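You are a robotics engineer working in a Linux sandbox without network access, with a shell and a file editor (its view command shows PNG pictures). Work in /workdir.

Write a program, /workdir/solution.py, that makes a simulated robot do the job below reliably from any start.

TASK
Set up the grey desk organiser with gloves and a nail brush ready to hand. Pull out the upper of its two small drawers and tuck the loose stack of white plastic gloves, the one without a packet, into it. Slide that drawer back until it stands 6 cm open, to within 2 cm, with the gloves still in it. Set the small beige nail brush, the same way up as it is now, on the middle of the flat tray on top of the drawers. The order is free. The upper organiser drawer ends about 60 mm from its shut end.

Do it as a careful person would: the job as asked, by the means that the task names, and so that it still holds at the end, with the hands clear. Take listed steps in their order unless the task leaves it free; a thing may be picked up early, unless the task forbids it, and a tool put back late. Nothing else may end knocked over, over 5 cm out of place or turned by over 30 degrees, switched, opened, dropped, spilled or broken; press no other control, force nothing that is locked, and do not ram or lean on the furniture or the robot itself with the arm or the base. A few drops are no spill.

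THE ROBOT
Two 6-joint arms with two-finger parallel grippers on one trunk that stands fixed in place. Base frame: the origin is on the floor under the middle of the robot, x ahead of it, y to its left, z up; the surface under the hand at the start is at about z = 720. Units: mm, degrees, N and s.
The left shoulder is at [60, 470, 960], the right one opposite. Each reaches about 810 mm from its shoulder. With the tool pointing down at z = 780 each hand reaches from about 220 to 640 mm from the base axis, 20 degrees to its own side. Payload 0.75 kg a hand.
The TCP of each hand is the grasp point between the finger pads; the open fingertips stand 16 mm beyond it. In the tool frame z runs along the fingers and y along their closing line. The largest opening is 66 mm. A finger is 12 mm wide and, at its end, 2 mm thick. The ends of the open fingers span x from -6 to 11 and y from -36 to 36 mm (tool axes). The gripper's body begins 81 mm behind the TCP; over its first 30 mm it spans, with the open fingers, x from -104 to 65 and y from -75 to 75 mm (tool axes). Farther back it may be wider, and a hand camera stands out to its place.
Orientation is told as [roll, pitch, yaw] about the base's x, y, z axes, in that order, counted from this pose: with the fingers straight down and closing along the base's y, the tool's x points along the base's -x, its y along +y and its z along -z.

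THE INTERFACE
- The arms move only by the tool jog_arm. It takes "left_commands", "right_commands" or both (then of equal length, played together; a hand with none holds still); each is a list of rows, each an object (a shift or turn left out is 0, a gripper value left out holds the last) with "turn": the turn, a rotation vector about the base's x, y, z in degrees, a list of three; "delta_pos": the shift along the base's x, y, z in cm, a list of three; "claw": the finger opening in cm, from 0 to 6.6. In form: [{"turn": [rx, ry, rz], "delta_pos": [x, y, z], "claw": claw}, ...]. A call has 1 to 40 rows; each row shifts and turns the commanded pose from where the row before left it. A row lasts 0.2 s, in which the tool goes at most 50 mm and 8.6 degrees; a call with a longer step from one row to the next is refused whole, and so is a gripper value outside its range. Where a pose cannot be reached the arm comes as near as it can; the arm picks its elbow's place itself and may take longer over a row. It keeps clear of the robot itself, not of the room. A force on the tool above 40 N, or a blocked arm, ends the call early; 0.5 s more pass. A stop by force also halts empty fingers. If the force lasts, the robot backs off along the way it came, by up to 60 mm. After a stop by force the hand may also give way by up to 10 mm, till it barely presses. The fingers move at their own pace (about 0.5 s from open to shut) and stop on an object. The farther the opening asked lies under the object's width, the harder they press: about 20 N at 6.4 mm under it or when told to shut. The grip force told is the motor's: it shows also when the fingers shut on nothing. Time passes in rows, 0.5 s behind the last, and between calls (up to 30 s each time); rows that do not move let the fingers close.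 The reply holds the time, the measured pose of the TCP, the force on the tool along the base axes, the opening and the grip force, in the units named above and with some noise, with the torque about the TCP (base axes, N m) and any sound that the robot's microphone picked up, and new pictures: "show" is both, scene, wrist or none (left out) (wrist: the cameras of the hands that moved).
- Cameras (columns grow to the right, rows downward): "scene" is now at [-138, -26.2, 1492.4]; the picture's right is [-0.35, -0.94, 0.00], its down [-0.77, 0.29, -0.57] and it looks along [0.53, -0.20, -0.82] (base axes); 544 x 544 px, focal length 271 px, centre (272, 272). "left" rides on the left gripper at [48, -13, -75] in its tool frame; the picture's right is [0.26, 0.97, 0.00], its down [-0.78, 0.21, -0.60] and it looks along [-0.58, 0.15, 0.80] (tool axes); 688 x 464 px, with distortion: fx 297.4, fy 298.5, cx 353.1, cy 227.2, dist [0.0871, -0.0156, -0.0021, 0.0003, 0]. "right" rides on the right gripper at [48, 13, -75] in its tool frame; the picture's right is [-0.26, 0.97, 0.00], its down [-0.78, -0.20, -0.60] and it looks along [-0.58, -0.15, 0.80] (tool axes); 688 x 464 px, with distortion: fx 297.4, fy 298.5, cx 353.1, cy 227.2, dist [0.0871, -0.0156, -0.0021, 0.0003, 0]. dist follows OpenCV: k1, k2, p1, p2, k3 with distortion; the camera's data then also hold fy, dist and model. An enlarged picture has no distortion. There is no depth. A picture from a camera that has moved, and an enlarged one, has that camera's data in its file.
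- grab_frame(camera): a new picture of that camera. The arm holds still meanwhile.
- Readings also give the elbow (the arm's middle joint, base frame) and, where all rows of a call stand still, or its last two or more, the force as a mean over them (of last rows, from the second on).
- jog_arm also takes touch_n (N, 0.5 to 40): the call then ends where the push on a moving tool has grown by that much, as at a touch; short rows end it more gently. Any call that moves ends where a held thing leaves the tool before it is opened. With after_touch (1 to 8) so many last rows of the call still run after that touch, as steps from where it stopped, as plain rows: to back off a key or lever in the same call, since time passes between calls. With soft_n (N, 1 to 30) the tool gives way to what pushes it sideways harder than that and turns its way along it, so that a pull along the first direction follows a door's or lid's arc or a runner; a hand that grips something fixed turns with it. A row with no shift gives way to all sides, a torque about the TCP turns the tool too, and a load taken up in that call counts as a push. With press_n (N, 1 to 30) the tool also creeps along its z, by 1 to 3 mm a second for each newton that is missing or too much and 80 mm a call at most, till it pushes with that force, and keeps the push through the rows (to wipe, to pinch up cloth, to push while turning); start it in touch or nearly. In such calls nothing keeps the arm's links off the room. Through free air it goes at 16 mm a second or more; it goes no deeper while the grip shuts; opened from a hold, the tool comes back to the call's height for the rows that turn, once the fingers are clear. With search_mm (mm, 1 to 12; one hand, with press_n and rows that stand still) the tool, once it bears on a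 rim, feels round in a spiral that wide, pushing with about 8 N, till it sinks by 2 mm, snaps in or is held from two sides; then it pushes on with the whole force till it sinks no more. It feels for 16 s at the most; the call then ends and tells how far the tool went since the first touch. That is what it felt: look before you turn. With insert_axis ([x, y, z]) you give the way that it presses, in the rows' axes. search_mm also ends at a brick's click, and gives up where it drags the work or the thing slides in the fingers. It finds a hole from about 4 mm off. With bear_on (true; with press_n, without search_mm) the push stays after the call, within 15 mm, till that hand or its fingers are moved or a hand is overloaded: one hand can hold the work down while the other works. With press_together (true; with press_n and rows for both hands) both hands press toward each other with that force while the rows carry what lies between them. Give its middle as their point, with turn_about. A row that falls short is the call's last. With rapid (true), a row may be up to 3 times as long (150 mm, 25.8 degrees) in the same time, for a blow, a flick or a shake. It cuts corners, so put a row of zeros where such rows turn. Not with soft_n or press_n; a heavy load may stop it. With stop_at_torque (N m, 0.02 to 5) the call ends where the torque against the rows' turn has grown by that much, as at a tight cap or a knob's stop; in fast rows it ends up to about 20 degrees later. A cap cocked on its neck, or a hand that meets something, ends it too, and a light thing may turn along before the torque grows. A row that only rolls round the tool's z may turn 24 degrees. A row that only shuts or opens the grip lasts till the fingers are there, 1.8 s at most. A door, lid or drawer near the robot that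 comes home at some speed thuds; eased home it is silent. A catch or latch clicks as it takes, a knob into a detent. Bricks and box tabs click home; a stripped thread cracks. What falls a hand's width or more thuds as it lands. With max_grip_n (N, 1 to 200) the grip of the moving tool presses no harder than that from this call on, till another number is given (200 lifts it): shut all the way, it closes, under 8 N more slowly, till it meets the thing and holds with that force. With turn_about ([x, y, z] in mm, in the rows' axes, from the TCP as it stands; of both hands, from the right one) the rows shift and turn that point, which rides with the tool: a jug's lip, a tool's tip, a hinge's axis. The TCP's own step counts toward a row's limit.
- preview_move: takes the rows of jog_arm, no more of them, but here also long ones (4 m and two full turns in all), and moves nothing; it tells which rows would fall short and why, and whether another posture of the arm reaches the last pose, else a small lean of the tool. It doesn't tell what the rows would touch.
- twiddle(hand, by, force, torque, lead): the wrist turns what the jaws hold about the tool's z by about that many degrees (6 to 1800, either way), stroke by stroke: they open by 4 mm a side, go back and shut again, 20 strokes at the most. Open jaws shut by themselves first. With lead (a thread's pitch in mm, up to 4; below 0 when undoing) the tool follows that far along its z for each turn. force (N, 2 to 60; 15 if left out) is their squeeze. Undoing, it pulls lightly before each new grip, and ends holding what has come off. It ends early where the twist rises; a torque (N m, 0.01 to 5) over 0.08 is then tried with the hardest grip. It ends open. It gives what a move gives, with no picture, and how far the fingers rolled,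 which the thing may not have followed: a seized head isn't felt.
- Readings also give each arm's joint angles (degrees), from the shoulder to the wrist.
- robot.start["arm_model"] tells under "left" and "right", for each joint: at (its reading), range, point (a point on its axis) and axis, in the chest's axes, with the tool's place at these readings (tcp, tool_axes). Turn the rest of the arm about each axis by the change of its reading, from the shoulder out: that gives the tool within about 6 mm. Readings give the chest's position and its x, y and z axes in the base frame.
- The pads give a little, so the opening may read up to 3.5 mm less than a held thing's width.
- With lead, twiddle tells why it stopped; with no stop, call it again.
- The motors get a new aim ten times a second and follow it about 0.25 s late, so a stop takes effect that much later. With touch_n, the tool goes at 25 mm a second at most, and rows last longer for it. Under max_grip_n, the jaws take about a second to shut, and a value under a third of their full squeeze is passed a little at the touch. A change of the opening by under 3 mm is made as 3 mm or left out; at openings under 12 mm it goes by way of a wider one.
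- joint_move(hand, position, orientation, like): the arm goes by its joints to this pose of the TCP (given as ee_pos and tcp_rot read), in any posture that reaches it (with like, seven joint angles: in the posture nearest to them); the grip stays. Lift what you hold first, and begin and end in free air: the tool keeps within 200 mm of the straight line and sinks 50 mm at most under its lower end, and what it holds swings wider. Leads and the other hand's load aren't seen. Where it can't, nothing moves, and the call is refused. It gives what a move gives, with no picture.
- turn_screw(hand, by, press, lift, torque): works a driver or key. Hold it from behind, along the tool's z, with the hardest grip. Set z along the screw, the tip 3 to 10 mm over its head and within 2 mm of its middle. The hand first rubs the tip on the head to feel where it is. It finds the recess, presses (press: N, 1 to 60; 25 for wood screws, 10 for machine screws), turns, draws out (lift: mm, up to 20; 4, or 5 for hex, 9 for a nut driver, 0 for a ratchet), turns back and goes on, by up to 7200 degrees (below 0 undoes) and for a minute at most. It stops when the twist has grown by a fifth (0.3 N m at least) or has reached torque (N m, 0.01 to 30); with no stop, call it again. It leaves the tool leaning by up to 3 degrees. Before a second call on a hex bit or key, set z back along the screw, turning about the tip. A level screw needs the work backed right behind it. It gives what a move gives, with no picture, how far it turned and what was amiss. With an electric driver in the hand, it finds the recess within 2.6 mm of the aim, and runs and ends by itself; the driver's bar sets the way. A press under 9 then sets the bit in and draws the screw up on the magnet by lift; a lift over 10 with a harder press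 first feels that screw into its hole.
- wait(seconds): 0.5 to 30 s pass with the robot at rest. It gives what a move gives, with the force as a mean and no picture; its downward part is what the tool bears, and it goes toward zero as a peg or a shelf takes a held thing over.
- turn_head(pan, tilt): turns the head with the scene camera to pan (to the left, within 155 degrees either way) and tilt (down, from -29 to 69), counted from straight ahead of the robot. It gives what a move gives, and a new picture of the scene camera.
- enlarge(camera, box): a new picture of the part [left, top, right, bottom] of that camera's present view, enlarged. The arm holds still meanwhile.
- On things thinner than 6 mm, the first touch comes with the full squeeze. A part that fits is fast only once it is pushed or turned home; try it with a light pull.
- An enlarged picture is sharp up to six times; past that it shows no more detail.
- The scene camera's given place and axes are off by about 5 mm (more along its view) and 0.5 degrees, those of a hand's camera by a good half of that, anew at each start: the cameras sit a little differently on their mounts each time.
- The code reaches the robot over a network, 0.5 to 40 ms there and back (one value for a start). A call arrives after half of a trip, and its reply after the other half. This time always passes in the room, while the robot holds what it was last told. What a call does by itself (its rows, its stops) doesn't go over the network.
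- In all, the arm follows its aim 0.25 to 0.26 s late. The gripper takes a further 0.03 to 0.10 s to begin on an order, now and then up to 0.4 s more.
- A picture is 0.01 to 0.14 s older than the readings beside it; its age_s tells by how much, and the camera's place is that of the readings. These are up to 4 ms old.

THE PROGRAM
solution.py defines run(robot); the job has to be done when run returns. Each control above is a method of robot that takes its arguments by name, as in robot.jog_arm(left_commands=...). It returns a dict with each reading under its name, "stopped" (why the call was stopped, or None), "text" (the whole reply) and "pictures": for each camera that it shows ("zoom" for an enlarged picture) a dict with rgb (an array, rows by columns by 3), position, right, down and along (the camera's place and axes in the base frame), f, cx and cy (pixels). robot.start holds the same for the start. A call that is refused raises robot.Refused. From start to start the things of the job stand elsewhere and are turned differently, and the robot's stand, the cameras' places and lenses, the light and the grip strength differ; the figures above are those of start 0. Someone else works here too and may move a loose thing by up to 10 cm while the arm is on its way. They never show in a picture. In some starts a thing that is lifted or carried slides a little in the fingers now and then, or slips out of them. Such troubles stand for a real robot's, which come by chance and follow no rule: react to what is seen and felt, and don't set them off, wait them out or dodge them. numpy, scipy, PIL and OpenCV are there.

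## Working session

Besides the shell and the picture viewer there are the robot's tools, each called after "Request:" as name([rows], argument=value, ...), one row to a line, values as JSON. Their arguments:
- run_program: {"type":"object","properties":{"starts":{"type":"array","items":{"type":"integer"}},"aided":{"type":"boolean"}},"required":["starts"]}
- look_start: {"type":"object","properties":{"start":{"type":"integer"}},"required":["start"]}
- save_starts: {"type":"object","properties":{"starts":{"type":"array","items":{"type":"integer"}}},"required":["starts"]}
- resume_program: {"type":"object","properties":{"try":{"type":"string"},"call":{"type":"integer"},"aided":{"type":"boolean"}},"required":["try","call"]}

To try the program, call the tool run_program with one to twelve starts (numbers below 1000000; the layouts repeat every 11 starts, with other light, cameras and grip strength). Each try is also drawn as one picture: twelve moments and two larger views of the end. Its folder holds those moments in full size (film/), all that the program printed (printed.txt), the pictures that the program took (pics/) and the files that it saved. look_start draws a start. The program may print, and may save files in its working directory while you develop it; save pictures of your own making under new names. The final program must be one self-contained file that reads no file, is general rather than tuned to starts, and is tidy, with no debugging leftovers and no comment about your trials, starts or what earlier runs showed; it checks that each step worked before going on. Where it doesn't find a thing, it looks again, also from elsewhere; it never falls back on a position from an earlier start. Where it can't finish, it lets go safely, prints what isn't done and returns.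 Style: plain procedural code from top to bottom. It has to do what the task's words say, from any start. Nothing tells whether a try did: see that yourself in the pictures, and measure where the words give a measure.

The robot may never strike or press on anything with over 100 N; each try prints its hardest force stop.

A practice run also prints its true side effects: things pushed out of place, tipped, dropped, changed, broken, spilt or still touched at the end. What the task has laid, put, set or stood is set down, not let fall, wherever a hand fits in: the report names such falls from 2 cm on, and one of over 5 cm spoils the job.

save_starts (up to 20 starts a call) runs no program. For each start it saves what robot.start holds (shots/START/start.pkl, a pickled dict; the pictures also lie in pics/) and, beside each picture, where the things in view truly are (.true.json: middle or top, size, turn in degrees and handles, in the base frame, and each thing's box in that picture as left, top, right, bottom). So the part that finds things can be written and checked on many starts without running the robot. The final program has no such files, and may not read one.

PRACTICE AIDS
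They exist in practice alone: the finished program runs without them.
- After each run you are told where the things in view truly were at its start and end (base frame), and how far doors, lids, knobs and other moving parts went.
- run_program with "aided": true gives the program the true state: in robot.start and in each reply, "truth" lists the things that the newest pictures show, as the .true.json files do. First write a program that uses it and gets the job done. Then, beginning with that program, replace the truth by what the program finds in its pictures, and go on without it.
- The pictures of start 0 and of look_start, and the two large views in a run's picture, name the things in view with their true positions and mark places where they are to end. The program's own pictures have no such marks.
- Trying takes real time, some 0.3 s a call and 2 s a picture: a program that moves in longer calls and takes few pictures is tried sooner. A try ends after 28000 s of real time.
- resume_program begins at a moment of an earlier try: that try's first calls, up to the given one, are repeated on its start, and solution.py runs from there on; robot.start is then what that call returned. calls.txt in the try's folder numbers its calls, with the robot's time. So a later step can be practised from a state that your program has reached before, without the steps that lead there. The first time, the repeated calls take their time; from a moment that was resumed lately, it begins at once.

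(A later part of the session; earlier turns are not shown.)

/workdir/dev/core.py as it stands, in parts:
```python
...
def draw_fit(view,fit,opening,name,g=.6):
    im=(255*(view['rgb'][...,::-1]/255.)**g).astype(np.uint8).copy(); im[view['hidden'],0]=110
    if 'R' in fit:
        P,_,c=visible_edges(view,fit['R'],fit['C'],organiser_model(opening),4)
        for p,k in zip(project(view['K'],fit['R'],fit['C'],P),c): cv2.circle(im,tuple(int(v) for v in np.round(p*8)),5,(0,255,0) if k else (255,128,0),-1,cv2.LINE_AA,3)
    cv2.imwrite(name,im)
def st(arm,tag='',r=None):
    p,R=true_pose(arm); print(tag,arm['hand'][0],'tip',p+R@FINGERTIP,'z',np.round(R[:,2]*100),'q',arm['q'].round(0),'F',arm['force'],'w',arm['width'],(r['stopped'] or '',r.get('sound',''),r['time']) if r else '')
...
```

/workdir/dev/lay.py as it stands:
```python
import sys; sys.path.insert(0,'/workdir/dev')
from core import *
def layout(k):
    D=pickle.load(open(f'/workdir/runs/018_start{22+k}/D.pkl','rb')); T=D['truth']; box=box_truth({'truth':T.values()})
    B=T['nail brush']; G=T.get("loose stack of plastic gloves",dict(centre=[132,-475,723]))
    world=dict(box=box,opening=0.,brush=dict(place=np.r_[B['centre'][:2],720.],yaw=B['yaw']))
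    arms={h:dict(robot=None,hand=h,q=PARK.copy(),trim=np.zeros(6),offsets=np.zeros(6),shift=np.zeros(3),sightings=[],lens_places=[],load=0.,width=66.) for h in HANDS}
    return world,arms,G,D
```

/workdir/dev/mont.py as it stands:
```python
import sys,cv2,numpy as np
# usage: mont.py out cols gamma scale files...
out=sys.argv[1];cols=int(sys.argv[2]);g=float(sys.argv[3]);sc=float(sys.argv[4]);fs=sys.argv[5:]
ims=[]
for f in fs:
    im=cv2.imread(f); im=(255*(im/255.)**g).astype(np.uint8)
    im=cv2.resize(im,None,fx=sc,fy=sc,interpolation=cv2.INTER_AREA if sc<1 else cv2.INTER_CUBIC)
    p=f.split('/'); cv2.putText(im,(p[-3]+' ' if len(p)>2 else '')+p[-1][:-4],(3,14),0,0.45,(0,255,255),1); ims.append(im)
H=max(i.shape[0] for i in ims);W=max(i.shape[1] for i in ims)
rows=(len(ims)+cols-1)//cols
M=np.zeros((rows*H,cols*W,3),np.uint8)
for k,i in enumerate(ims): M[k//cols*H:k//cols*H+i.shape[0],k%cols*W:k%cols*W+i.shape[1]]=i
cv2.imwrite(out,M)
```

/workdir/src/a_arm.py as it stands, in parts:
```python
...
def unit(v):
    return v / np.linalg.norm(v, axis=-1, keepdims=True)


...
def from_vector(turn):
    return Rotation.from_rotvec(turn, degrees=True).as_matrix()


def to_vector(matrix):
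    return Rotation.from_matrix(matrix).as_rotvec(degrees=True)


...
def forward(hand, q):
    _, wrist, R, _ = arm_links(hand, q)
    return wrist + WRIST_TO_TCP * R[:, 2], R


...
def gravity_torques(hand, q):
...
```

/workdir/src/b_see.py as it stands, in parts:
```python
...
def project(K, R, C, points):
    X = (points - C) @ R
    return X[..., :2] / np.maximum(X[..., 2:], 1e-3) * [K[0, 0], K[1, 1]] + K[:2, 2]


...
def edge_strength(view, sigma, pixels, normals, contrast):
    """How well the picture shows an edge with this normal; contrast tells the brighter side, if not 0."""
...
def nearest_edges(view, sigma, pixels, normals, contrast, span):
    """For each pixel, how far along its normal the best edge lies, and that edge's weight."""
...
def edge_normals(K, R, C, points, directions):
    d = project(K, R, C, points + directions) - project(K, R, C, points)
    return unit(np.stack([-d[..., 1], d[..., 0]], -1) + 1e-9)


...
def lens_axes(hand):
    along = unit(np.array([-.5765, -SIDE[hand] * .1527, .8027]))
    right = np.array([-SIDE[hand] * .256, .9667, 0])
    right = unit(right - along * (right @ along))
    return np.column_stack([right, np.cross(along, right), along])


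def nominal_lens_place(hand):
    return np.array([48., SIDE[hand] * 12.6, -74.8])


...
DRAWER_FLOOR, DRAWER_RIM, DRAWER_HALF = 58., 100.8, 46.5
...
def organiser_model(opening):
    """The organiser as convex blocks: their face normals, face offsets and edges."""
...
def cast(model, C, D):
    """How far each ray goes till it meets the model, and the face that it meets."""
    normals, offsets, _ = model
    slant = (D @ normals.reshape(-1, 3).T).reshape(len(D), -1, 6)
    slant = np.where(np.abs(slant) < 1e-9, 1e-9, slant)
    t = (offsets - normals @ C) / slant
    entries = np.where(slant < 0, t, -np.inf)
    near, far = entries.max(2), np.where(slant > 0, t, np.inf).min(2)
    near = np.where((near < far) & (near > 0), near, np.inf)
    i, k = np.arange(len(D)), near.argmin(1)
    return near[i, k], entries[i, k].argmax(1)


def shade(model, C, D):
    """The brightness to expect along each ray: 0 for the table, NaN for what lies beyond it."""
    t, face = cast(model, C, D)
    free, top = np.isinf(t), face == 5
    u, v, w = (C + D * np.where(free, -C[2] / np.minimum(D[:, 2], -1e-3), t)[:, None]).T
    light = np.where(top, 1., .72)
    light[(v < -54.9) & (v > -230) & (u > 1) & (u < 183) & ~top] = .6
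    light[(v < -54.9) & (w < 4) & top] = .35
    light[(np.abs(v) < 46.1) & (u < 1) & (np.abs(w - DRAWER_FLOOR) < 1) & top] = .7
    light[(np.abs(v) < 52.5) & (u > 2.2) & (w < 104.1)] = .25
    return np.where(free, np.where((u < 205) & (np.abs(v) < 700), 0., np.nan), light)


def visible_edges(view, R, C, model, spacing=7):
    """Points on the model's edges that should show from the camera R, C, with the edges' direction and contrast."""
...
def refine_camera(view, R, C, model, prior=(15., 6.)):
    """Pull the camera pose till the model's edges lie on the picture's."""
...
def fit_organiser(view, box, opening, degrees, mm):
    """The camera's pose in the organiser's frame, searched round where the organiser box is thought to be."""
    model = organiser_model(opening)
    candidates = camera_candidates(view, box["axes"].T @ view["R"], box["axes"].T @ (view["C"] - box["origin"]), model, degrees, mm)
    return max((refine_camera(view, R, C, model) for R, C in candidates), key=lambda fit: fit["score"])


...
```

View /tmp/m.png

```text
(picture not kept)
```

```bash
cd /workdir; ls runs/020_start*/D.pkl; cat > dev/c1.py <<'E'
from lay import *
np.set_printoptions(precision=2)
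def load(s): return pickle.load(open(f'/workdir/runs/020_start{s}/D.pkl','rb'))
def model(hand,d,x,lens,kind):
    q=d['q']; tq=gravity_torques(hand,q); e=x[:6].copy()
    if 'flex' in kind: e+=x[12:18]*tq
    if 'play' in kind: e+=x[18:24]*np.tanh(tq/.03)
    if 'dir' in kind: e+=x[24:30]*np.sign(q-d['before'])
    if 'sin' in kind: e+=x[30:36]*np.sin(np.radians(q))+x[36:42]*np.cos(np.radians(q))
    if 'scale' in kind: e+=x[42:48]*q/90
    p,R=forward(hand,q+e); L=lens_axes(hand)
    if 'mount' in kind: L=from_vector(x[9:12])@L
    return R@L,p+x[6:9]+R@lens
PR=np.r_[[1,1,1,3,3,4],[12,12,6],[2,2,2],[1]*6,[1]*6,[1]*6,[1]*12,[1]*6]
def errs(hand,S,box,x,lens,kind):
    out=[]
    for d in S:
        R,C=model(hand,d,x,lens,kind); R,C=box['axes'].T@R,box['axes'].T@(C-box['origin'])
        out.append(np.r_[d['fit']['C']-C,to_vector(d['fit']['R']@R.T)])
    return np.array(out)
def solve(hand,S,box,lens,kind):
    roots=[np.linalg.cholesky(np.linalg.inv(4*d['fit']['cov']+np.diag([1,1,1,.04,.04,.04]))) for d in S]
    f=lambda x:np.concatenate([x/PR]+[r.T@e for r,e in zip(roots,errs(hand,S,box,x,lens,kind))])
    return least_squares(f,np.zeros(48),loss='soft_l1',f_scale=1.5).x
if __name__=='__main__':
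  for s in (36,42,43):
    D=load(s)
    for h in HANDS:
        S=D[h]; lens=np.median([d['lens'] for d in S if d['quality']>.5],0); print(s,h,len(S),'lens',lens-nominal_lens_place(h))
        for kind in ('','mount','flex','play','dir','sin','scale'):
            x=solve(h,S,D['truth'],lens,kind); E=errs(h,S,D['truth'],x,lens,kind)
            extra={'':x[:9],'mount':x[9:12],'flex':x[12:18],'play':x[18:24],'dir':x[24:30],'sin':x[30:42],'scale':x[42:48]}[kind]
            print('   %-6s'%kind,'%.2f mm %.2f deg'%(np.median(np.linalg.norm(E[:,:3],axis=1)),np.median(np.linalg.norm(E[:,3:],axis=1))),extra)
E
cd dev; python3 c1.py
```

```text
runs/020_start36/D.pkl
runs/020_start42/D.pkl
runs/020_start43/D.pkl
36 left 30 lens [ 3.46 -0.25 -4.09]
          1.43 mm 0.31 deg [ 0.04  0.29  0.19  0.75  0.87 -1.57  7.86  1.05  4.83]
   mount  1.18 mm 0.23 deg [-0.17 -0.13  0.93]
   flex   1.43 mm 0.27 deg [0.   0.01 0.07 0.28 0.07 0.  ]
   play   1.38 mm 0.29 deg [-0.    0.13  0.11  0.06  0.01  0.  ]
   dir    1.44 mm 0.29 deg [-0.   -0.01 -0.02 -0.04  0.   -0.01]
   sin    1.31 mm 0.28 deg [-0.11  0.14  0.3  -0.07 -0.01 -0.04  0.03  0.22  0.08  0.05  0.05 -0.01]
   scale  1.32 mm 0.29 deg [-0.13  0.   -0.05 -0.05 -0.02 -0.03]
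36 right 30 lens [ 2.19  0.46 -0.19]
          1.55 mm 0.27 deg [-0.43 -0.69  0.72  2.54  0.91  3.68  9.29 -2.18 -0.18]
   mount  1.56 mm 0.27 deg [-0.29  0.04  0.08]
   flex   1.64 mm 0.28 deg [ 0.   -0.01  0.14 -0.03  0.35  0.  ]
   play   1.67 mm 0.29 deg [-0.   -0.32  0.3  -0.04  0.16  0.  ]
   dir    1.57 mm 0.28 deg [ 0.03 -0.03 -0.03  0.01 -0.04  0.04]
   sin    1.39 mm 0.27 deg [-0.87 -0.31  0.06 -0.01  0.08  0.08 -0.74 -0.24  0.12  0.17  0.13  0.03]
   scale  1.48 mm 0.28 deg [ 0.06 -0.2  -0.13  0.01 -0.02  0.08]
42 left 30 lens [ 4.74 -2.27 -3.27]
          2.77 mm 0.38 deg [ 0.4  -0.51  0.71  2.28 -2.51  5.54  2.25  5.38  5.61]
   mount  2.32 mm 0.37 deg [0.   0.16 1.  ]
   flex   2.74 mm 0.34 deg [-0.   -0.06  0.19  0.61 -0.01  0.  ]
   play   2.77 mm 0.33 deg [ 0.   -0.33  0.42  0.15  0.01  0.  ]
   dir    2.70 mm 0.36 deg [ 0.07 -0.01 -0.02 -0.08  0.01 -0.01]
   sin    2.69 mm 0.34 deg [ 0.05 -0.46 -0.09 -0.21 -0.08  0.02 -0.51 -0.07  0.17 -0.02 -0.32 -0.03]
   scale  2.69 mm 0.41 deg [ 0.68 -0.36 -0.1  -0.09  0.15 -0.02]
42 right 30 lens [ 1.08 -2.66  0.09]
          1.77 mm 0.48 deg [-0.63  0.25 -0.17  1.79 -2.11  2.62 -6.61 -1.27  1.55]
   mount  1.28 mm 0.24 deg [ 0.41 -0.37 -1.45]
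   flex   1.65 mm 0.48 deg [-0.    0.03 -0.01  0.42 -0.17  0.  ]
   play   1.67 mm 0.50 deg [-0.    0.1  -0.03  0.07 -0.06  0.  ]
   dir    1.74 mm 0.47 deg [-0.    0.03  0.01 -0.03  0.05 -0.04]
   sin    1.56 mm 0.48 deg [-0.19  0.16  0.42 -0.16  0.07  0.03  0.01 -0.08 -0.05 -0.04 -0.14  0.08]
   scale  1.62 mm 0.47 deg [-0.28  0.16  0.07 -0.05  0.06  0.02]
43 left 30 lens [ 1.79  1.23 -0.4 ]
          2.14 mm 0.53 deg [-0.64  0.52  0.02  1.92 -1.52 -0.7  -0.95  0.14  5.81]
   mount  2.00 mm 0.32 deg [-0.27 -0.42  0.8 ]
   flex   2.10 mm 0.45 deg [-0.   -0.01  0.32  0.5  -0.04  0.  ]
   play   2.09 mm 0.49 deg [ 0.    0.23  0.05  0.09 -0.01  0.  ]
   dir    2.09 mm 0.51 deg [ 0.01 -0.01 -0.02 -0.05 -0.    0.03]
   sin    1.87 mm 0.44 deg [-0.4  -0.13  0.74 -0.19  0.01  0.02  0.12  0.48  0.51 -0.06  0.34  0.08]
   scale  1.89 mm 0.47 deg [-0.5  -0.52 -0.5  -0.06 -0.57 -0.03]
43 right 30 lens [ 0.73  2.27 -2.42]
          2.29 mm 0.41 deg [ 0.47 -0.08  0.31  0.08  0.13 -3.5   6.22 -1.38  2.26]
   mount  2.28 mm 0.33 deg [-0.28  0.03 -0.5 ]
   flex   2.24 mm 0.39 deg [0.   0.01 0.04 0.18 0.23 0.  ]
   play   2.26 mm 0.42 deg [ 0.   -0.06  0.17  0.06  0.01  0.  ]
   dir    2.30 mm 0.39 deg [-0.03 -0.03 -0.04 -0.03  0.03  0.03]
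   sin    2.27 mm 0.39 deg [-0.18 -0.06  0.04 -0.09 -0.01  0.06 -0.25 -0.24  0.01  0.11 -0.19  0.01]
   scale  2.28 mm 0.39 deg [ 0.14  0.05 -0.01 -0.08  0.14  0.08]
```

```bash
cd /workdir; ls runs/019_start33/pics | grep right | tail -32 | grep png | tr '\n' ' '; cat > dev/c2.py <<'E'
from c1 import *
for s in (36,42,43):
    D=load(s)
    for h in HANDS:
        S=D[h]; lens=np.median([d['lens'] for d in S if d['quality']>.5],0)
        x=solve(h,S,D['truth'],lens,'mount flex'); E=errs(h,S,D['truth'],x,lens,'mount flex')
        print(s,h,'mount',x[9:12],'flex',x[12:18]); print('   deg',np.sort(np.linalg.norm(E[:,3:],axis=1))[[15,22,25,27,28,29]],'mm',np.sort(np.linalg.norm(E[:,:3],axis=1))[[15,22,25,27,28,29]])
        rad=[e[:3]@unit(d['fit']['C']-[40,-50,70])/np.linalg.norm(d['fit']['C']-[40,-50,70])*100 for e,d in zip(E,S)]
        print('   radial %',np.mean(rad).round(2),np.std(rad).round(2),'sig',np.sqrt(np.diag(S[5]['fit']['cov'])),'lens sd',np.std([d['lens'] for d in S if d['quality']>.5],0))
E
cd dev; python3 c2.py; python3 -c "
import json,glob
for s in (0,1,2,3):
    d=json.load(open(glob.glob(f'/workdir/shots/{s}/pics/*right.json')[0])); print({k:d[k] for k in d if k in('f','fy','cx','cy','dist')})"
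```

```text
095_right.png 098_right.png 116_right.png 122_right.png 142_right.png 149_right.png 151_right.png 171_right.png 190_right.png 195_right.png 198_right.png 205_right.png 207_right.png 224_right.png 244_right.png 263_right.png 36 left mount [-0.16 -0.12  0.93] flex [-0.    0.    0.02  0.18  0.1   0.  ]
   deg [0.24 0.3  0.39 0.73 0.8  1.43] mm [1.2  1.79 2.06 4.07 4.09 7.1 ]
   radial % 0.03 0.2 sig [0.54 0.46 0.44 0.1  0.12 0.08] lens sd [0.13 0.14 0.41]
36 right mount [-0.3   0.05  0.1 ] flex [-0.    0.    0.12  0.17  0.29  0.  ]
   deg [0.26 0.47 1.25 2.89 2.98 2.98] mm [ 1.46  2.66  7.06 10.92 11.34 11.44]
   radial % 0.09 0.77 sig [0.52 0.55 0.32 0.13 0.13 0.07] lens sd [0.22 0.23 0.69]
42 left mount [0.05 0.16 0.93] flex [-0.   -0.06  0.24  0.67  0.01  0.  ]
   deg [0.36 0.47 0.86 1.27 1.28 1.44] mm [2.35 3.34 5.2  5.8  6.27 7.3 ]
   radial % 0.07 0.42 sig [0.49 0.79 0.49 0.14 0.11 0.15] lens sd [1.26 1.27 2.83]
42 right mount [ 0.41 -0.38 -1.47] flex [ 0.    0.03 -0.04 -0.07 -0.1   0.  ]
   deg [0.22 0.39 0.49 1.   1.29 2.87] mm [ 1.3   1.63  2.63  5.2   7.15 11.82]
   radial % 0.12 0.5 sig [0.36 0.57 0.26 0.11 0.09 0.06] lens sd [0.12 0.13 0.34]
43 left mount [-0.26 -0.43  0.79] flex [ 0.    0.02 -0.05  0.06  0.06  0.  ]
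   deg [0.31 0.49 1.05 1.4  1.55 1.78] mm [1.98 2.48 4.93 6.98 7.42 8.31]
   radial % 0.01 0.21 sig [0.43 0.36 0.42 0.1  0.11 0.07] lens sd [0.07 0.07 0.24]
43 right mount [-0.32  0.06 -0.48] flex [-0.    0.02  0.1   0.39  0.28  0.  ]
   deg [0.38 0.62 1.59 3.16 3.16 3.19] mm [ 2.38  3.05  7.92 12.25 12.31 12.55]
   radial % 0.16 0.75 sig [0.56 0.51 0.37 0.11 0.13 0.07] lens sd [1.04 1.15 2.61]
{'f': 297.4, 'cx': 353.1, 'cy': 227.2, 'fy': 298.5, 'dist': [0.0871, -0.0156, -0.0021, 0.0003, 0]}
{'f': 297.4, 'cx': 353.1, 'cy': 227.2, 'fy': 298.5, 'dist': [0.0871, -0.0156, -0.0021, 0.0003, 0]}
{'f': 297.4, 'cx': 353.1, 'cy': 227.2, 'fy': 298.5, 'dist': [0.0871, -0.0156, -0.0021, 0.0003, 0]}
{'f': 297.4, 'cx': 353.1, 'cy': 227.2, 'fy': 298.5, 'dist': [0.0871, -0.0156, -0.0021, 0.0003, 0]}
```

```bash
cd /workdir; cat > dev/c3.py <<'E'
from c1 import *
n=0; OUT=[]
for s in (36,42,43):
    D=load(s); box=D['truth']
    for h in HANDS:
        S=D[h]; lens=np.median([d['lens'] for d in S if d['quality']>.5],0)
        x=solve(h,S,box,lens,'mount flex'); E=errs(h,S,box,x,lens,'mount flex')
        for d,e in zip(S,E):
            if d['rep']: continue
            R,C=model(h,d,x,lens,'mount flex'); R,C=box['axes'].T@R,box['axes'].T@(C-box['origin'])
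            v=dict(d['view']); v['grey']=v['rgb'].astype(np.float32).mean(2); OUT.append((s,h,v,R,C,d['q']))
            if np.linalg.norm(e[3:])>1:
                f=refine_camera(v,R,C,organiser_model(0))
                print(s,h,'err',e,'score %.2f'%d['fit']['score'],'from true %.2f'%f['score'],np.r_[f['C']-C,to_vector(f['R']@R.T)],'C',C.round())
                if n<4 and np.linalg.norm(e[3:])>1.4: draw_fit(v,d['fit'],0,f'/tmp/o{n}a.png'); draw_fit(v,dict(R=R,C=C),0,f'/tmp/o{n}b.png'); n+=1
pickle.dump([(s,h,{k:v[k] for k in('rgb','K','hidden','grey')},R,C,q) for s,h,v,R,C,q in OUT],open('views.pkl','wb'))
E
cd dev; python3 c3.py; python3 mont.py /tmp/m.png 2 1 1 /tmp/o1a.png /tmp/o1b.png /tmp/o2a.png /tmp/o2b.png
```

```text
36 left err [ 5.93 -0.22  3.9   0.22  1.41 -0.1 ] score 0.79 from true 0.79 [ 5.94 -0.22  3.91  0.22  1.42 -0.1 ] C [-87.  27. 263.]
36 right err [  0.62 -11.42  -0.41   2.91   0.17   0.6 ] score 0.75 from true 0.73 [-0.25 -0.79 -0.46  0.32 -0.1   0.08] C [ -62. -160.  245.]
36 right err [ 3.42  2.71  1.08 -0.46  0.87 -0.28] score 0.78 from true 0.77 [ 0.69  2.95 -0.33 -0.55  0.21 -0.29] C [-93. -59. 260.]
36 right err [ 6.19 -0.23  2.    0.18  1.12 -0.21] score 0.81 from true 0.81 [ 4.94 -0.36  1.4   0.17  0.88 -0.15] C [-46.   3. 283.]
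36 right err [ 6.89  1.6   3.37 -0.08  1.56 -0.49] score 0.74 from true 0.73 [ 6.5   1.21  3.41  0.    1.49 -0.45] C [-89. -67. 264.]
36 right err [ 6.71 -0.42  2.17  0.04  1.22 -0.29] score 0.76 from true 0.76 [ 6.5  -0.45  2.04  0.03  1.18 -0.27] C [-73.  33. 259.]
42 left err [ 6.06  0.82  3.98  0.11  1.43 -0.14] score 0.78 from true 0.78 [ 5.88  0.78  3.89  0.12  1.39 -0.13] C [-98. -72. 271.]
42 left err [ 5.05  1.67  2.33 -0.11  1.09 -0.12] score 0.75 from true 0.75 [ 5.    1.67  2.36 -0.11  1.08 -0.11] C [-84.  -2. 268.]
42 left err [ 5.61  1.96  1.98 -0.24  1.19 -0.35] score 0.75 from true 0.75 [ 5.62  2.02  2.01 -0.24  1.19 -0.37] C [-86.   5. 266.]
42 left err [ 3.71 -0.82  1.86 -0.02  1.26 -0.24] score 0.81 from true 0.81 [ 3.67 -0.83  1.85 -0.01  1.25 -0.24] C [-72.  47. 252.]
42 right err [ 4.79 -0.09  2.03  0.12  0.98 -0.16] score 0.80 from true 0.78 [ 1.24 -0.46  0.25  0.07  0.3   0.05] C [-45. -10. 282.]
42 right err [ 5.3  -0.39  4.78  0.25  1.22 -0.32] score 0.80 from true 0.77 [ 0.67 -1.02  0.25 -0.03  0.1  -0.04] C [-81.  18. 245.]
42 right err [  0.13 -11.82  -0.15   2.84   0.18   0.42] score 0.71 from true 0.64 [-0.29 -0.82 -0.32  0.1  -0.09  0.08] C [ -62. -162.  245.]
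43 left err [ 7.19 -0.15  1.81  0.04  1.39 -0.2 ] score 0.83 from true 0.83 [ 7.17 -0.13  1.82  0.04  1.38 -0.2 ] C [-47.   0. 287.]
43 left err [ 4.9   0.    3.59  0.17  1.24 -0.09] score 0.76 from true 0.76 [ 0.61  0.19  0.37 -0.03  0.25  0.01] C [-93.  12. 258.]
43 left err [ 5.83 -1.31  3.6   0.31  1.52 -0.07] score 0.82 from true 0.82 [-0.31 -0.23 -0.33  0.03 -0.01 -0.03] C [-78.  62. 240.]
43 left err [ 4.59  0.65  1.67 -0.01  1.03 -0.19] score 0.78 from true 0.76 [ 1.98  0.46  0.14 -0.05  0.46 -0.09] C [-72.  59. 246.]
43 right err [  0.11 -12.28  -0.85   3.05   0.05   0.84] score 0.75 from true 0.72 [-0.06 -0.12 -0.23  0.14 -0.03  0.16] C [ -73. -159.  249.]
43 right err [ 6.53  0.78  4.41  0.02  1.56 -0.34] score 0.71 from true 0.71 [ 6.19  0.54  4.34  0.06  1.49 -0.3 ] C [-94. -75. 268.]
43 right err [ 7.39  0.46  3.14 -0.02  1.54 -0.41] score 0.75 from true 0.70 [ 3.64 -0.14  1.12  0.04  0.69 -0.22] C [-87.  24. 259.]
```

View /tmp/m.png

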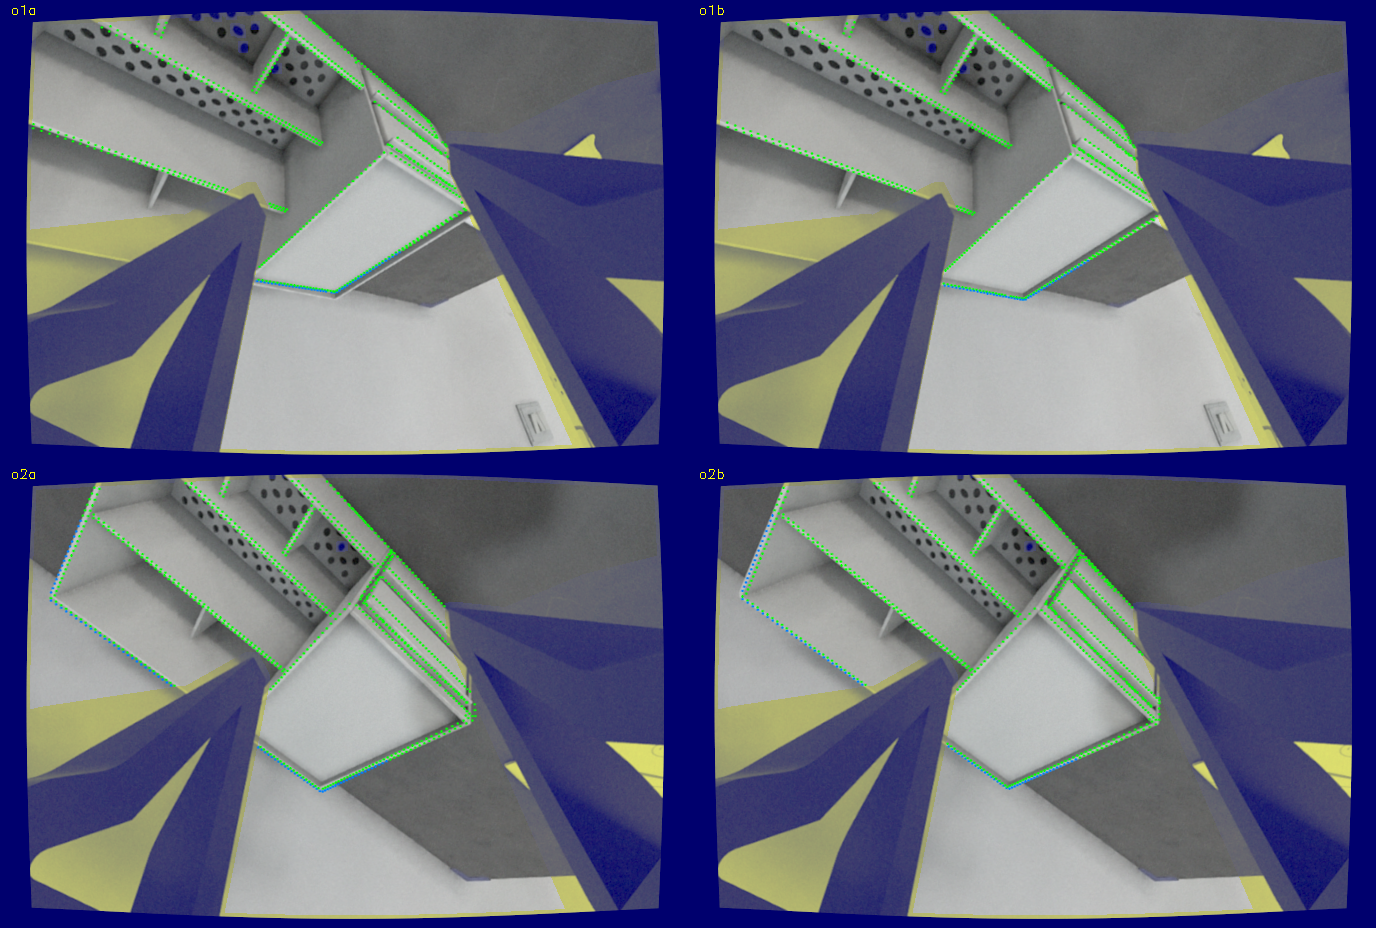

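```bash
cd /workdir/dev; cat > c4.py <<'E'
from lay import *
V=pickle.load(open('views.pkl','rb')); M=organiser_model(0); E=M[2]
stats={}
for s,h,v,R,C,q in V:
    P,Dr,c=visible_edges(v,R,C,M); K=v['K']; px=project(K,R,C,P); n=edge_normals(K,R,C,P,Dr)
    off,w=nearest_edges(v,1.3,px,n,c,4); st=edge_strength(v,1.3,px,n,c)
    a=P[:,None]-E[None,:,0]; sp=E[:,1]-E[:,0]; t=np.clip((a*sp).sum(2)/(sp*sp).sum(1),0,1); idx=(np.linalg.norm(a-t[...,None]*sp,axis=2)+(1-np.abs(Dr@unit(sp).T))).argmin(1)
    for i in np.unique(idx):
        m=idx==i; stats.setdefault((i,round(float(np.median(np.abs(c[m]))),2)),[]).append((m.sum(),np.median(np.abs(off[m])),np.mean(w[m]>0),np.median(st[m]),np.median(off[m]*np.where(c[m]==0,0,np.sign(c[m])))))
for (i,c),r in sorted(stats.items()):
    r=np.array(r)
    if r[:,0].sum()>350: print(i//12,E[i,0].round(),E[i,1].round(),'c',c,'n',int(r[:,0].sum()),'|off| %.1f found %.2f str %.2f off %.1f'%tuple(np.median(r[:,1:],0)))
E
python3 c4.py
```

```text
0 [  0. -55. 113.] [184. -55. 113.] c 0.4 n 2522 |off| 0.6 found 1.00 str 0.63 off -0.4
0 [  0. -52.   0.] [  0. -52. 113.] c 0.47 n 494 |off| 0.7 found 0.93 str 0.74 off 0.6
0 [  0. -52. 113.] [184. -52. 113.] c 0.28 n 1477 |off| 0.7 found 1.00 str 0.53 off -0.4
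1 [  0.  52. 113.] [184.  52. 113.] c 0.28 n 1354 |off| 0.7 found 1.00 str 0.84 off -0.0
1 [ 0. 55.  0.] [  0.  55. 113.] c 0.72 n 698 |off| 0.6 found 1.00 str 0.79 off -0.0
1 [  0.  55. 113.] [184.  55. 113.] c 0.0 n 852 |off| 1.1 found 1.00 str 0.76 off 0.0
1 [  0.  55. 113.] [184.  55. 113.] c 1.0 n 471 |off| 0.7 found 1.00 str 1.29 off -0.5
2 [ 181. -231.  113.] [181.  55. 113.] c 0.0 n 631 |off| 1.5 found 0.96 str 0.09 off 0.0
2 [ 181. -231.  113.] [181.  55. 113.] c 0.28 n 564 |off| 0.8 found 1.00 str 0.34 off -0.7
2 [ 181. -231.  113.] [181.  55. 113.] c 0.4 n 1481 |off| 1.7 found 0.93 str -0.11 off -1.7
2 [ 184. -231.  113.] [184.  55. 113.] c 0.0 n 2414 |off| 1.1 found 1.00 str 0.26 off 0.0
3 [   0. -231.    0.] [ 0. 55.  0.] c 0.72 n 4826 |off| 0.3 found 1.00 str 1.08 off 0.2
3 [   0. -231.    3.] [ 0. 55.  3.] c 0.28 n 752 |off| 1.5 found 1.00 str 0.51 off -1.5
3 [   0. -231.    3.] [ 0. 55.  3.] c 0.72 n 730 |off| 0.5 found 1.00 str 1.15 off -0.5
4 [  0. -53. 104.] [  0.  53. 104.] c 0.28 n 1782 |off| 1.9 found 0.90 str 0.01 off 1.9
4 [  0. -53. 104.] [  0.  53. 104.] c 0.47 n 788 |off| 1.9 found 1.00 str -0.24 off 1.9
5 [  0. -53. 105.] [  0.  53. 105.] c 0.28 n 353 |off| 2.7 found 0.71 str -0.19 off 2.7
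5 [  0. -53. 113.] [  0.  53. 113.] c 0.28 n 2729 |off| 0.8 found 1.00 str 0.30 off 0.1
6 [  1. -53.  54.] [ 1. 53. 54.] c 0.28 n 353 |off| 2.6 found 0.97 str -0.67 off 2.5
6 [  1. -53.  54.] [ 1. 53. 54.] c 0.47 n 1061 |off| 2.5 found 0.94 str -0.21 off 1.8
8 [   0. -230.    0.] [  0. -54.   0.] c 0.72 n 682 |off| 0.3 found 1.00 str 1.10 off 0.2
8 [   0. -230.   44.] [  0. -54.  44.] c 0.28 n 2548 |off| 0.9 found 0.93 str 0.21 off -0.7
8 [   3. -230.   44.] [  3. -54.  44.] c 0.4 n 721 |off| 0.5 found 1.00 str 1.35 off -0.5
8 [   3. -230.   44.] [  3. -54.  44.] c 0.65 n 1624 |off| 0.4 found 1.00 str 1.19 off -0.3
9 [  51. -229.   54.] [ 51. -54.  54.] c 0.4 n 2475 |off| 1.4 found 0.91 str 0.01 off -1.4
9 [  54. -229.   54.] [ 54. -54.  54.] c 0.4 n 709 |off| 0.4 found 1.00 str 1.14 off -0.4
9 [  54. -229.   54.] [ 54. -54.  54.] c 0.65 n 1702 |off| 0.4 found 1.00 str 0.93 off -0.0
10 [ 107. -229.   83.] [107. -54.  83.] c 0.4 n 2286 |off| 1.5 found 0.84 str -0.11 off -1.5
10 [ 110. -229.   83.] [110. -54.  83.] c 0.4 n 1826 |off| 0.4 found 1.00 str 0.97 off -0.3
10 [ 110. -229.   83.] [110. -54.  83.] c 0.65 n 433 |off| 0.7 found 1.00 str 0.98 off -0.5
11 [   1. -115.   41.] [  51. -115.   41.] c 0.4 n 478 |off| 0.6 found 1.00 str 0.80 off -0.4
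11 [   1. -115.   41.] [  51. -115.   41.] c 0.65 n 423 |off| 0.7 found 0.86 str 0.79 off -0.3
11 [   1. -112.   41.] [  51. -112.   41.] c 0.4 n 765 |off| 0.6 found 0.89 str 0.67 off -0.4
12 [   1. -174.   41.] [  51. -174.   41.] c 0.65 n 351 |off| 0.8 found 0.80 str 0.71 off -0.4
12 [   1. -171.   41.] [  51. -171.   41.] c 0.4 n 650 |off| 0.9 found 0.88 str 0.44 off -0.7
13 [  0. -48.   5.] [ 0. 48.  5.] c 0.28 n 871 |off| 4.0 found 0.00 str -0.63 off 4.0
14 [ -6. -48.  51.] [-6. 48. 51.] c 0.28 n 1798 |off| 1.3 found 0.89 str 0.13 off -1.1
14 [  1. -48.  51.] [ 1. 48. 51.] c 0.75 n 691 |off| 0.9 found 1.00 str 1.25 off -0.6
15 [  0. -48.  56.] [ 0. 48. 56.] c 0.28 n 791 |off| 3.9 found 0.36 str -0.74 off 3.9
19 [ -6. -48. 102.] [ -6.  48. 102.] c 0.28 n 2230 |off| 0.8 found 1.00 str 0.17 off -0.0
19 [  1. -48. 102.] [  1.  48. 102.] c 0.28 n 426 |off| 1.2 found 1.00 str 0.27 off 1.2
19 [  1. -48. 102.] [  1.  48. 102.] c 0.75 n 667 |off| 0.6 found 1.00 str 0.87 off -0.4
21 [  17. -231.   54.] [ 184. -231.  113.] c 0.0 n 580 |off| 0.8 found 1.00 str 0.99 off 0.0
21 [  17. -231.   54.] [ 184. -231.  113.] c 1.0 n 638 |off| 0.5 found 1.00 str 1.38 off -0.0
21 [  17. -228.   54.] [ 184. -228.  113.] c 0.4 n 1325 |off| 1.4 found 1.00 str 0.17 off -1.0
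```

```bash
cd /workdir/dev; cat > c5.py <<'E'
from lay import *
import core
V=pickle.load(open('views.pkl','rb'))
def evaluate(tag,step=1):
    rnd=np.random.default_rng(0); out=[]
    for s,h,v,R,C,q in V[::step]:
        v=dict(v,R=from_vector(rnd.normal(size=3)*1.)@R,C=C+rnd.normal(size=3)*4)
        f=core.fit_organiser(v,dict(origin=np.zeros(3),axes=np.eye(3)),0,4.,15.)
        out.append((np.linalg.norm(to_vector(f['R']@R.T)),np.linalg.norm(f['C']-C),f['score']))
    out=np.array(out); np.set_printoptions(precision=2); print(tag,'deg',np.percentile(out[:,0],[50,75,90,95,100]),'mm',np.percentile(out[:,1],[50,75,90,95,100]),'score',np.percentile(out[:,2],[0,10,50])); return out
if __name__=='__main__': evaluate(sys.argv[1])
E
python3 c5.py old; cp ../src/b_see.py /tmp/b_old.py; python3 - <<'E'
p='/workdir/src/b_see.py'; s=open(p).read()
s=s.replace('''"""How far each ray goes till it meets the model, and the face that it meets."""''','''"""How far each ray goes till it meets the model, and the block and the face that it meets."""''')
s=s.replace("return near[i, k], entries[i, k].argmax(1)","return near[i, k], k, entries[i, k].argmax(1)")
i=s.index("    t, face = cast(model, C, D)"); j=s.index("    return np.where(free, np.where((u < 205)")
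s=s[:i]+'''    t, block, face = cast(model, C, D)
    free, top = np.isinf(t), face == 5
    u, v, w = (C + D * np.where(free, -C[2] / np.minimum(D[:, 2], -1e-3), t)[:, None]).T
    light = np.where(top, 1., .74)
    pocket = (v < -54.9) & (v > -230) & (u > 1) & (u < 183) & ~top
    below_rim = model[1][block, 5] - u * model[0][block, 5, 0] - w
    light[pocket] = np.clip(.88 - below_rim[pocket] / 30, .5, 1)
    light[(v < -54.9) & (w < 4) & top] = .35
    light[(np.abs(v) < 46.1) & (u < 1) & (np.abs(w - DRAWER_FLOOR) < 1) & top] = .7
    light[(np.abs(v) < 52.5) & (u > .5) & (w < 104.1)] = .25
'''+s[j:]
open(p,'w').write(s)
E
python3 c5.py new; python3 c4.py | awk '$(NF-2)<0.25'
```

```text
old deg [0.28 0.47 1.23 1.51 3.98] mm [ 1.62  2.64  6.27  7.39 21.12] score [0.65 0.74 0.81]
new deg [0.27 0.38 0.52 0.61 0.91] mm [1.7  2.44 3.22 3.46 5.22] score [0.7  0.76 0.83]
2 [ 181. -231.  113.] [181.  55. 113.] c 0.0 n 629 |off| 1.4 found 0.97 str 0.11 off 0.0
3 [   0. -231.    3.] [ 0. 55.  3.] c 0.49 n 1001 |off| 4.0 found 0.00 str -0.81 off 4.0
4 [  0. -53. 104.] [  0.  53. 104.] c 0.26 n 740 |off| 4.0 found 0.44 str -0.19 off 4.0
4 [  0. -53. 104.] [  0.  53. 104.] c 0.49 n 1914 |off| 2.2 found 1.00 str -0.33 off 2.1
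5 [  0. -53. 105.] [  0.  53. 105.] c 0.49 n 497 |off| 1.7 found 1.00 str 0.05 off 1.7
8 [   0. -230.   44.] [  0. -54.  44.] c 0.26 n 2548 |off| 0.9 found 0.93 str 0.21 off -0.7
13 [  0. -48.   5.] [ 0. 48.  5.] c 0.26 n 493 |off| 4.0 found 0.00 str -0.68 off 4.0
14 [ -6. -48.  51.] [-6. 48. 51.] c 0.26 n 1791 |off| 1.3 found 0.89 str 0.13 off -1.1
19 [ -6. -48. 102.] [ -6.  48. 102.] c 0.26 n 2224 |off| 0.8 found 1.00 str 0.17 off -0.1
```

```bash
cd /workdir/dev; cat > c6.py <<'E'
from c1 import *
np.set_printoptions(precision=1)
for s,h in ((42,'left'),(43,'right')):
    S=load(s)[h]
    for d in S[::2]: print(s,d['lens']-nominal_lens_place(h),round(d['quality'],2),end=' | ')
    print()
    L=np.array([d['lens'][2] for d in S]); ims=[]
    for k in (L.argmin(),L.argmax()):
        d=S[k]; im=cv2.resize((255*(d['view']['rgb'][...,::-1]/255.)**.55).astype(np.uint8),None,fx=2,fy=2,interpolation=cv2.INTER_CUBIC)
        for sg in (1,-1):
            for a,b in (((9.5, 33, 14), (-.2, 33, 14.1)), ((-.2, 33, 14.1), (-9.4, 33, -30)),((9.5, 34, 14), (15.7, 45.7, -15))):
                P=np.linspace(a,b,12)*[1,sg,1]
                for p in project(d['view']['K'],lens_axes(h),d['lens'],P): cv2.circle(im,tuple(int(c) for c in np.round((2*p+.5)*8)),8,(0,255,0),-1,cv2.LINE_AA,3)
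        ims.append(im[200:640,330:1050])
    cv2.imwrite(f'/tmp/l{s}.png',np.hstack(ims))
cv2.imwrite('/tmp/m.png',np.vstack([cv2.imread(f'/tmp/l{s}.png') for s in (42,43)]))
E
python3 c6.py
```

```text
42 [2.3 0.2 2. ] 0.57 | 42 [2.3 0.2 2.1] 0.56 | 42 [ 4.8 -2.4 -3.7] 0.73 | 42 [ 5.  -2.8 -4.5] 0.56 | 42 [ 5.1 -2.8 -4.6] 0.49 | 42 [ 4.9 -2.4 -3.6] 0.74 | 42 [ 4.7 -2.2 -3.1] 0.73 | 42 [2.4 0.1 1.8] 0.56 | 42 [ 5.  -2.7 -4.4] 0.59 | 42 [ 5.  -2.7 -4.3] 0.5 | 42 [ 4.8 -2.3 -3.3] 0.75 | 42 [ 5.  -2.5 -3.9] 0.73 | 42 [ 4.7 -2.2 -3.3] 0.56 | 42 [ 4.9 -2.5 -3.8] 0.68 | 42 [2.3 0.1 1.9] 0.56 | 
43 [-1.8 -0.5  3.9] 0.57 | 43 [-1.8 -0.5  3.8] 0.56 | 43 [ 0.9  2.4 -3. ] 0.53 | 43 [ 0.9  2.4 -2.7] 0.69 | 43 [ 0.9  2.4 -2.7] 0.72 | 43 [ 0.7  2.2 -2.3] 0.62 | 43 [ 1.   2.5 -3.3] 0.64 | 43 [ 0.8  2.4 -2.4] 0.55 | 43 [ 0.1  1.5 -0.3] 0.72 | 43 [ 0.9  2.5 -2.7] 0.62 | 43 [ 0.8  2.4 -2.8] 0.53 | 43 [ 0.8  2.2 -2.5] 0.61 | 43 [ 0.7  2.2 -2.2] 0.69 | 43 [ 1.   2.4 -3.3] 0.64 | 43 [ 0.7  2.4 -2.4] 0.67 | 
```

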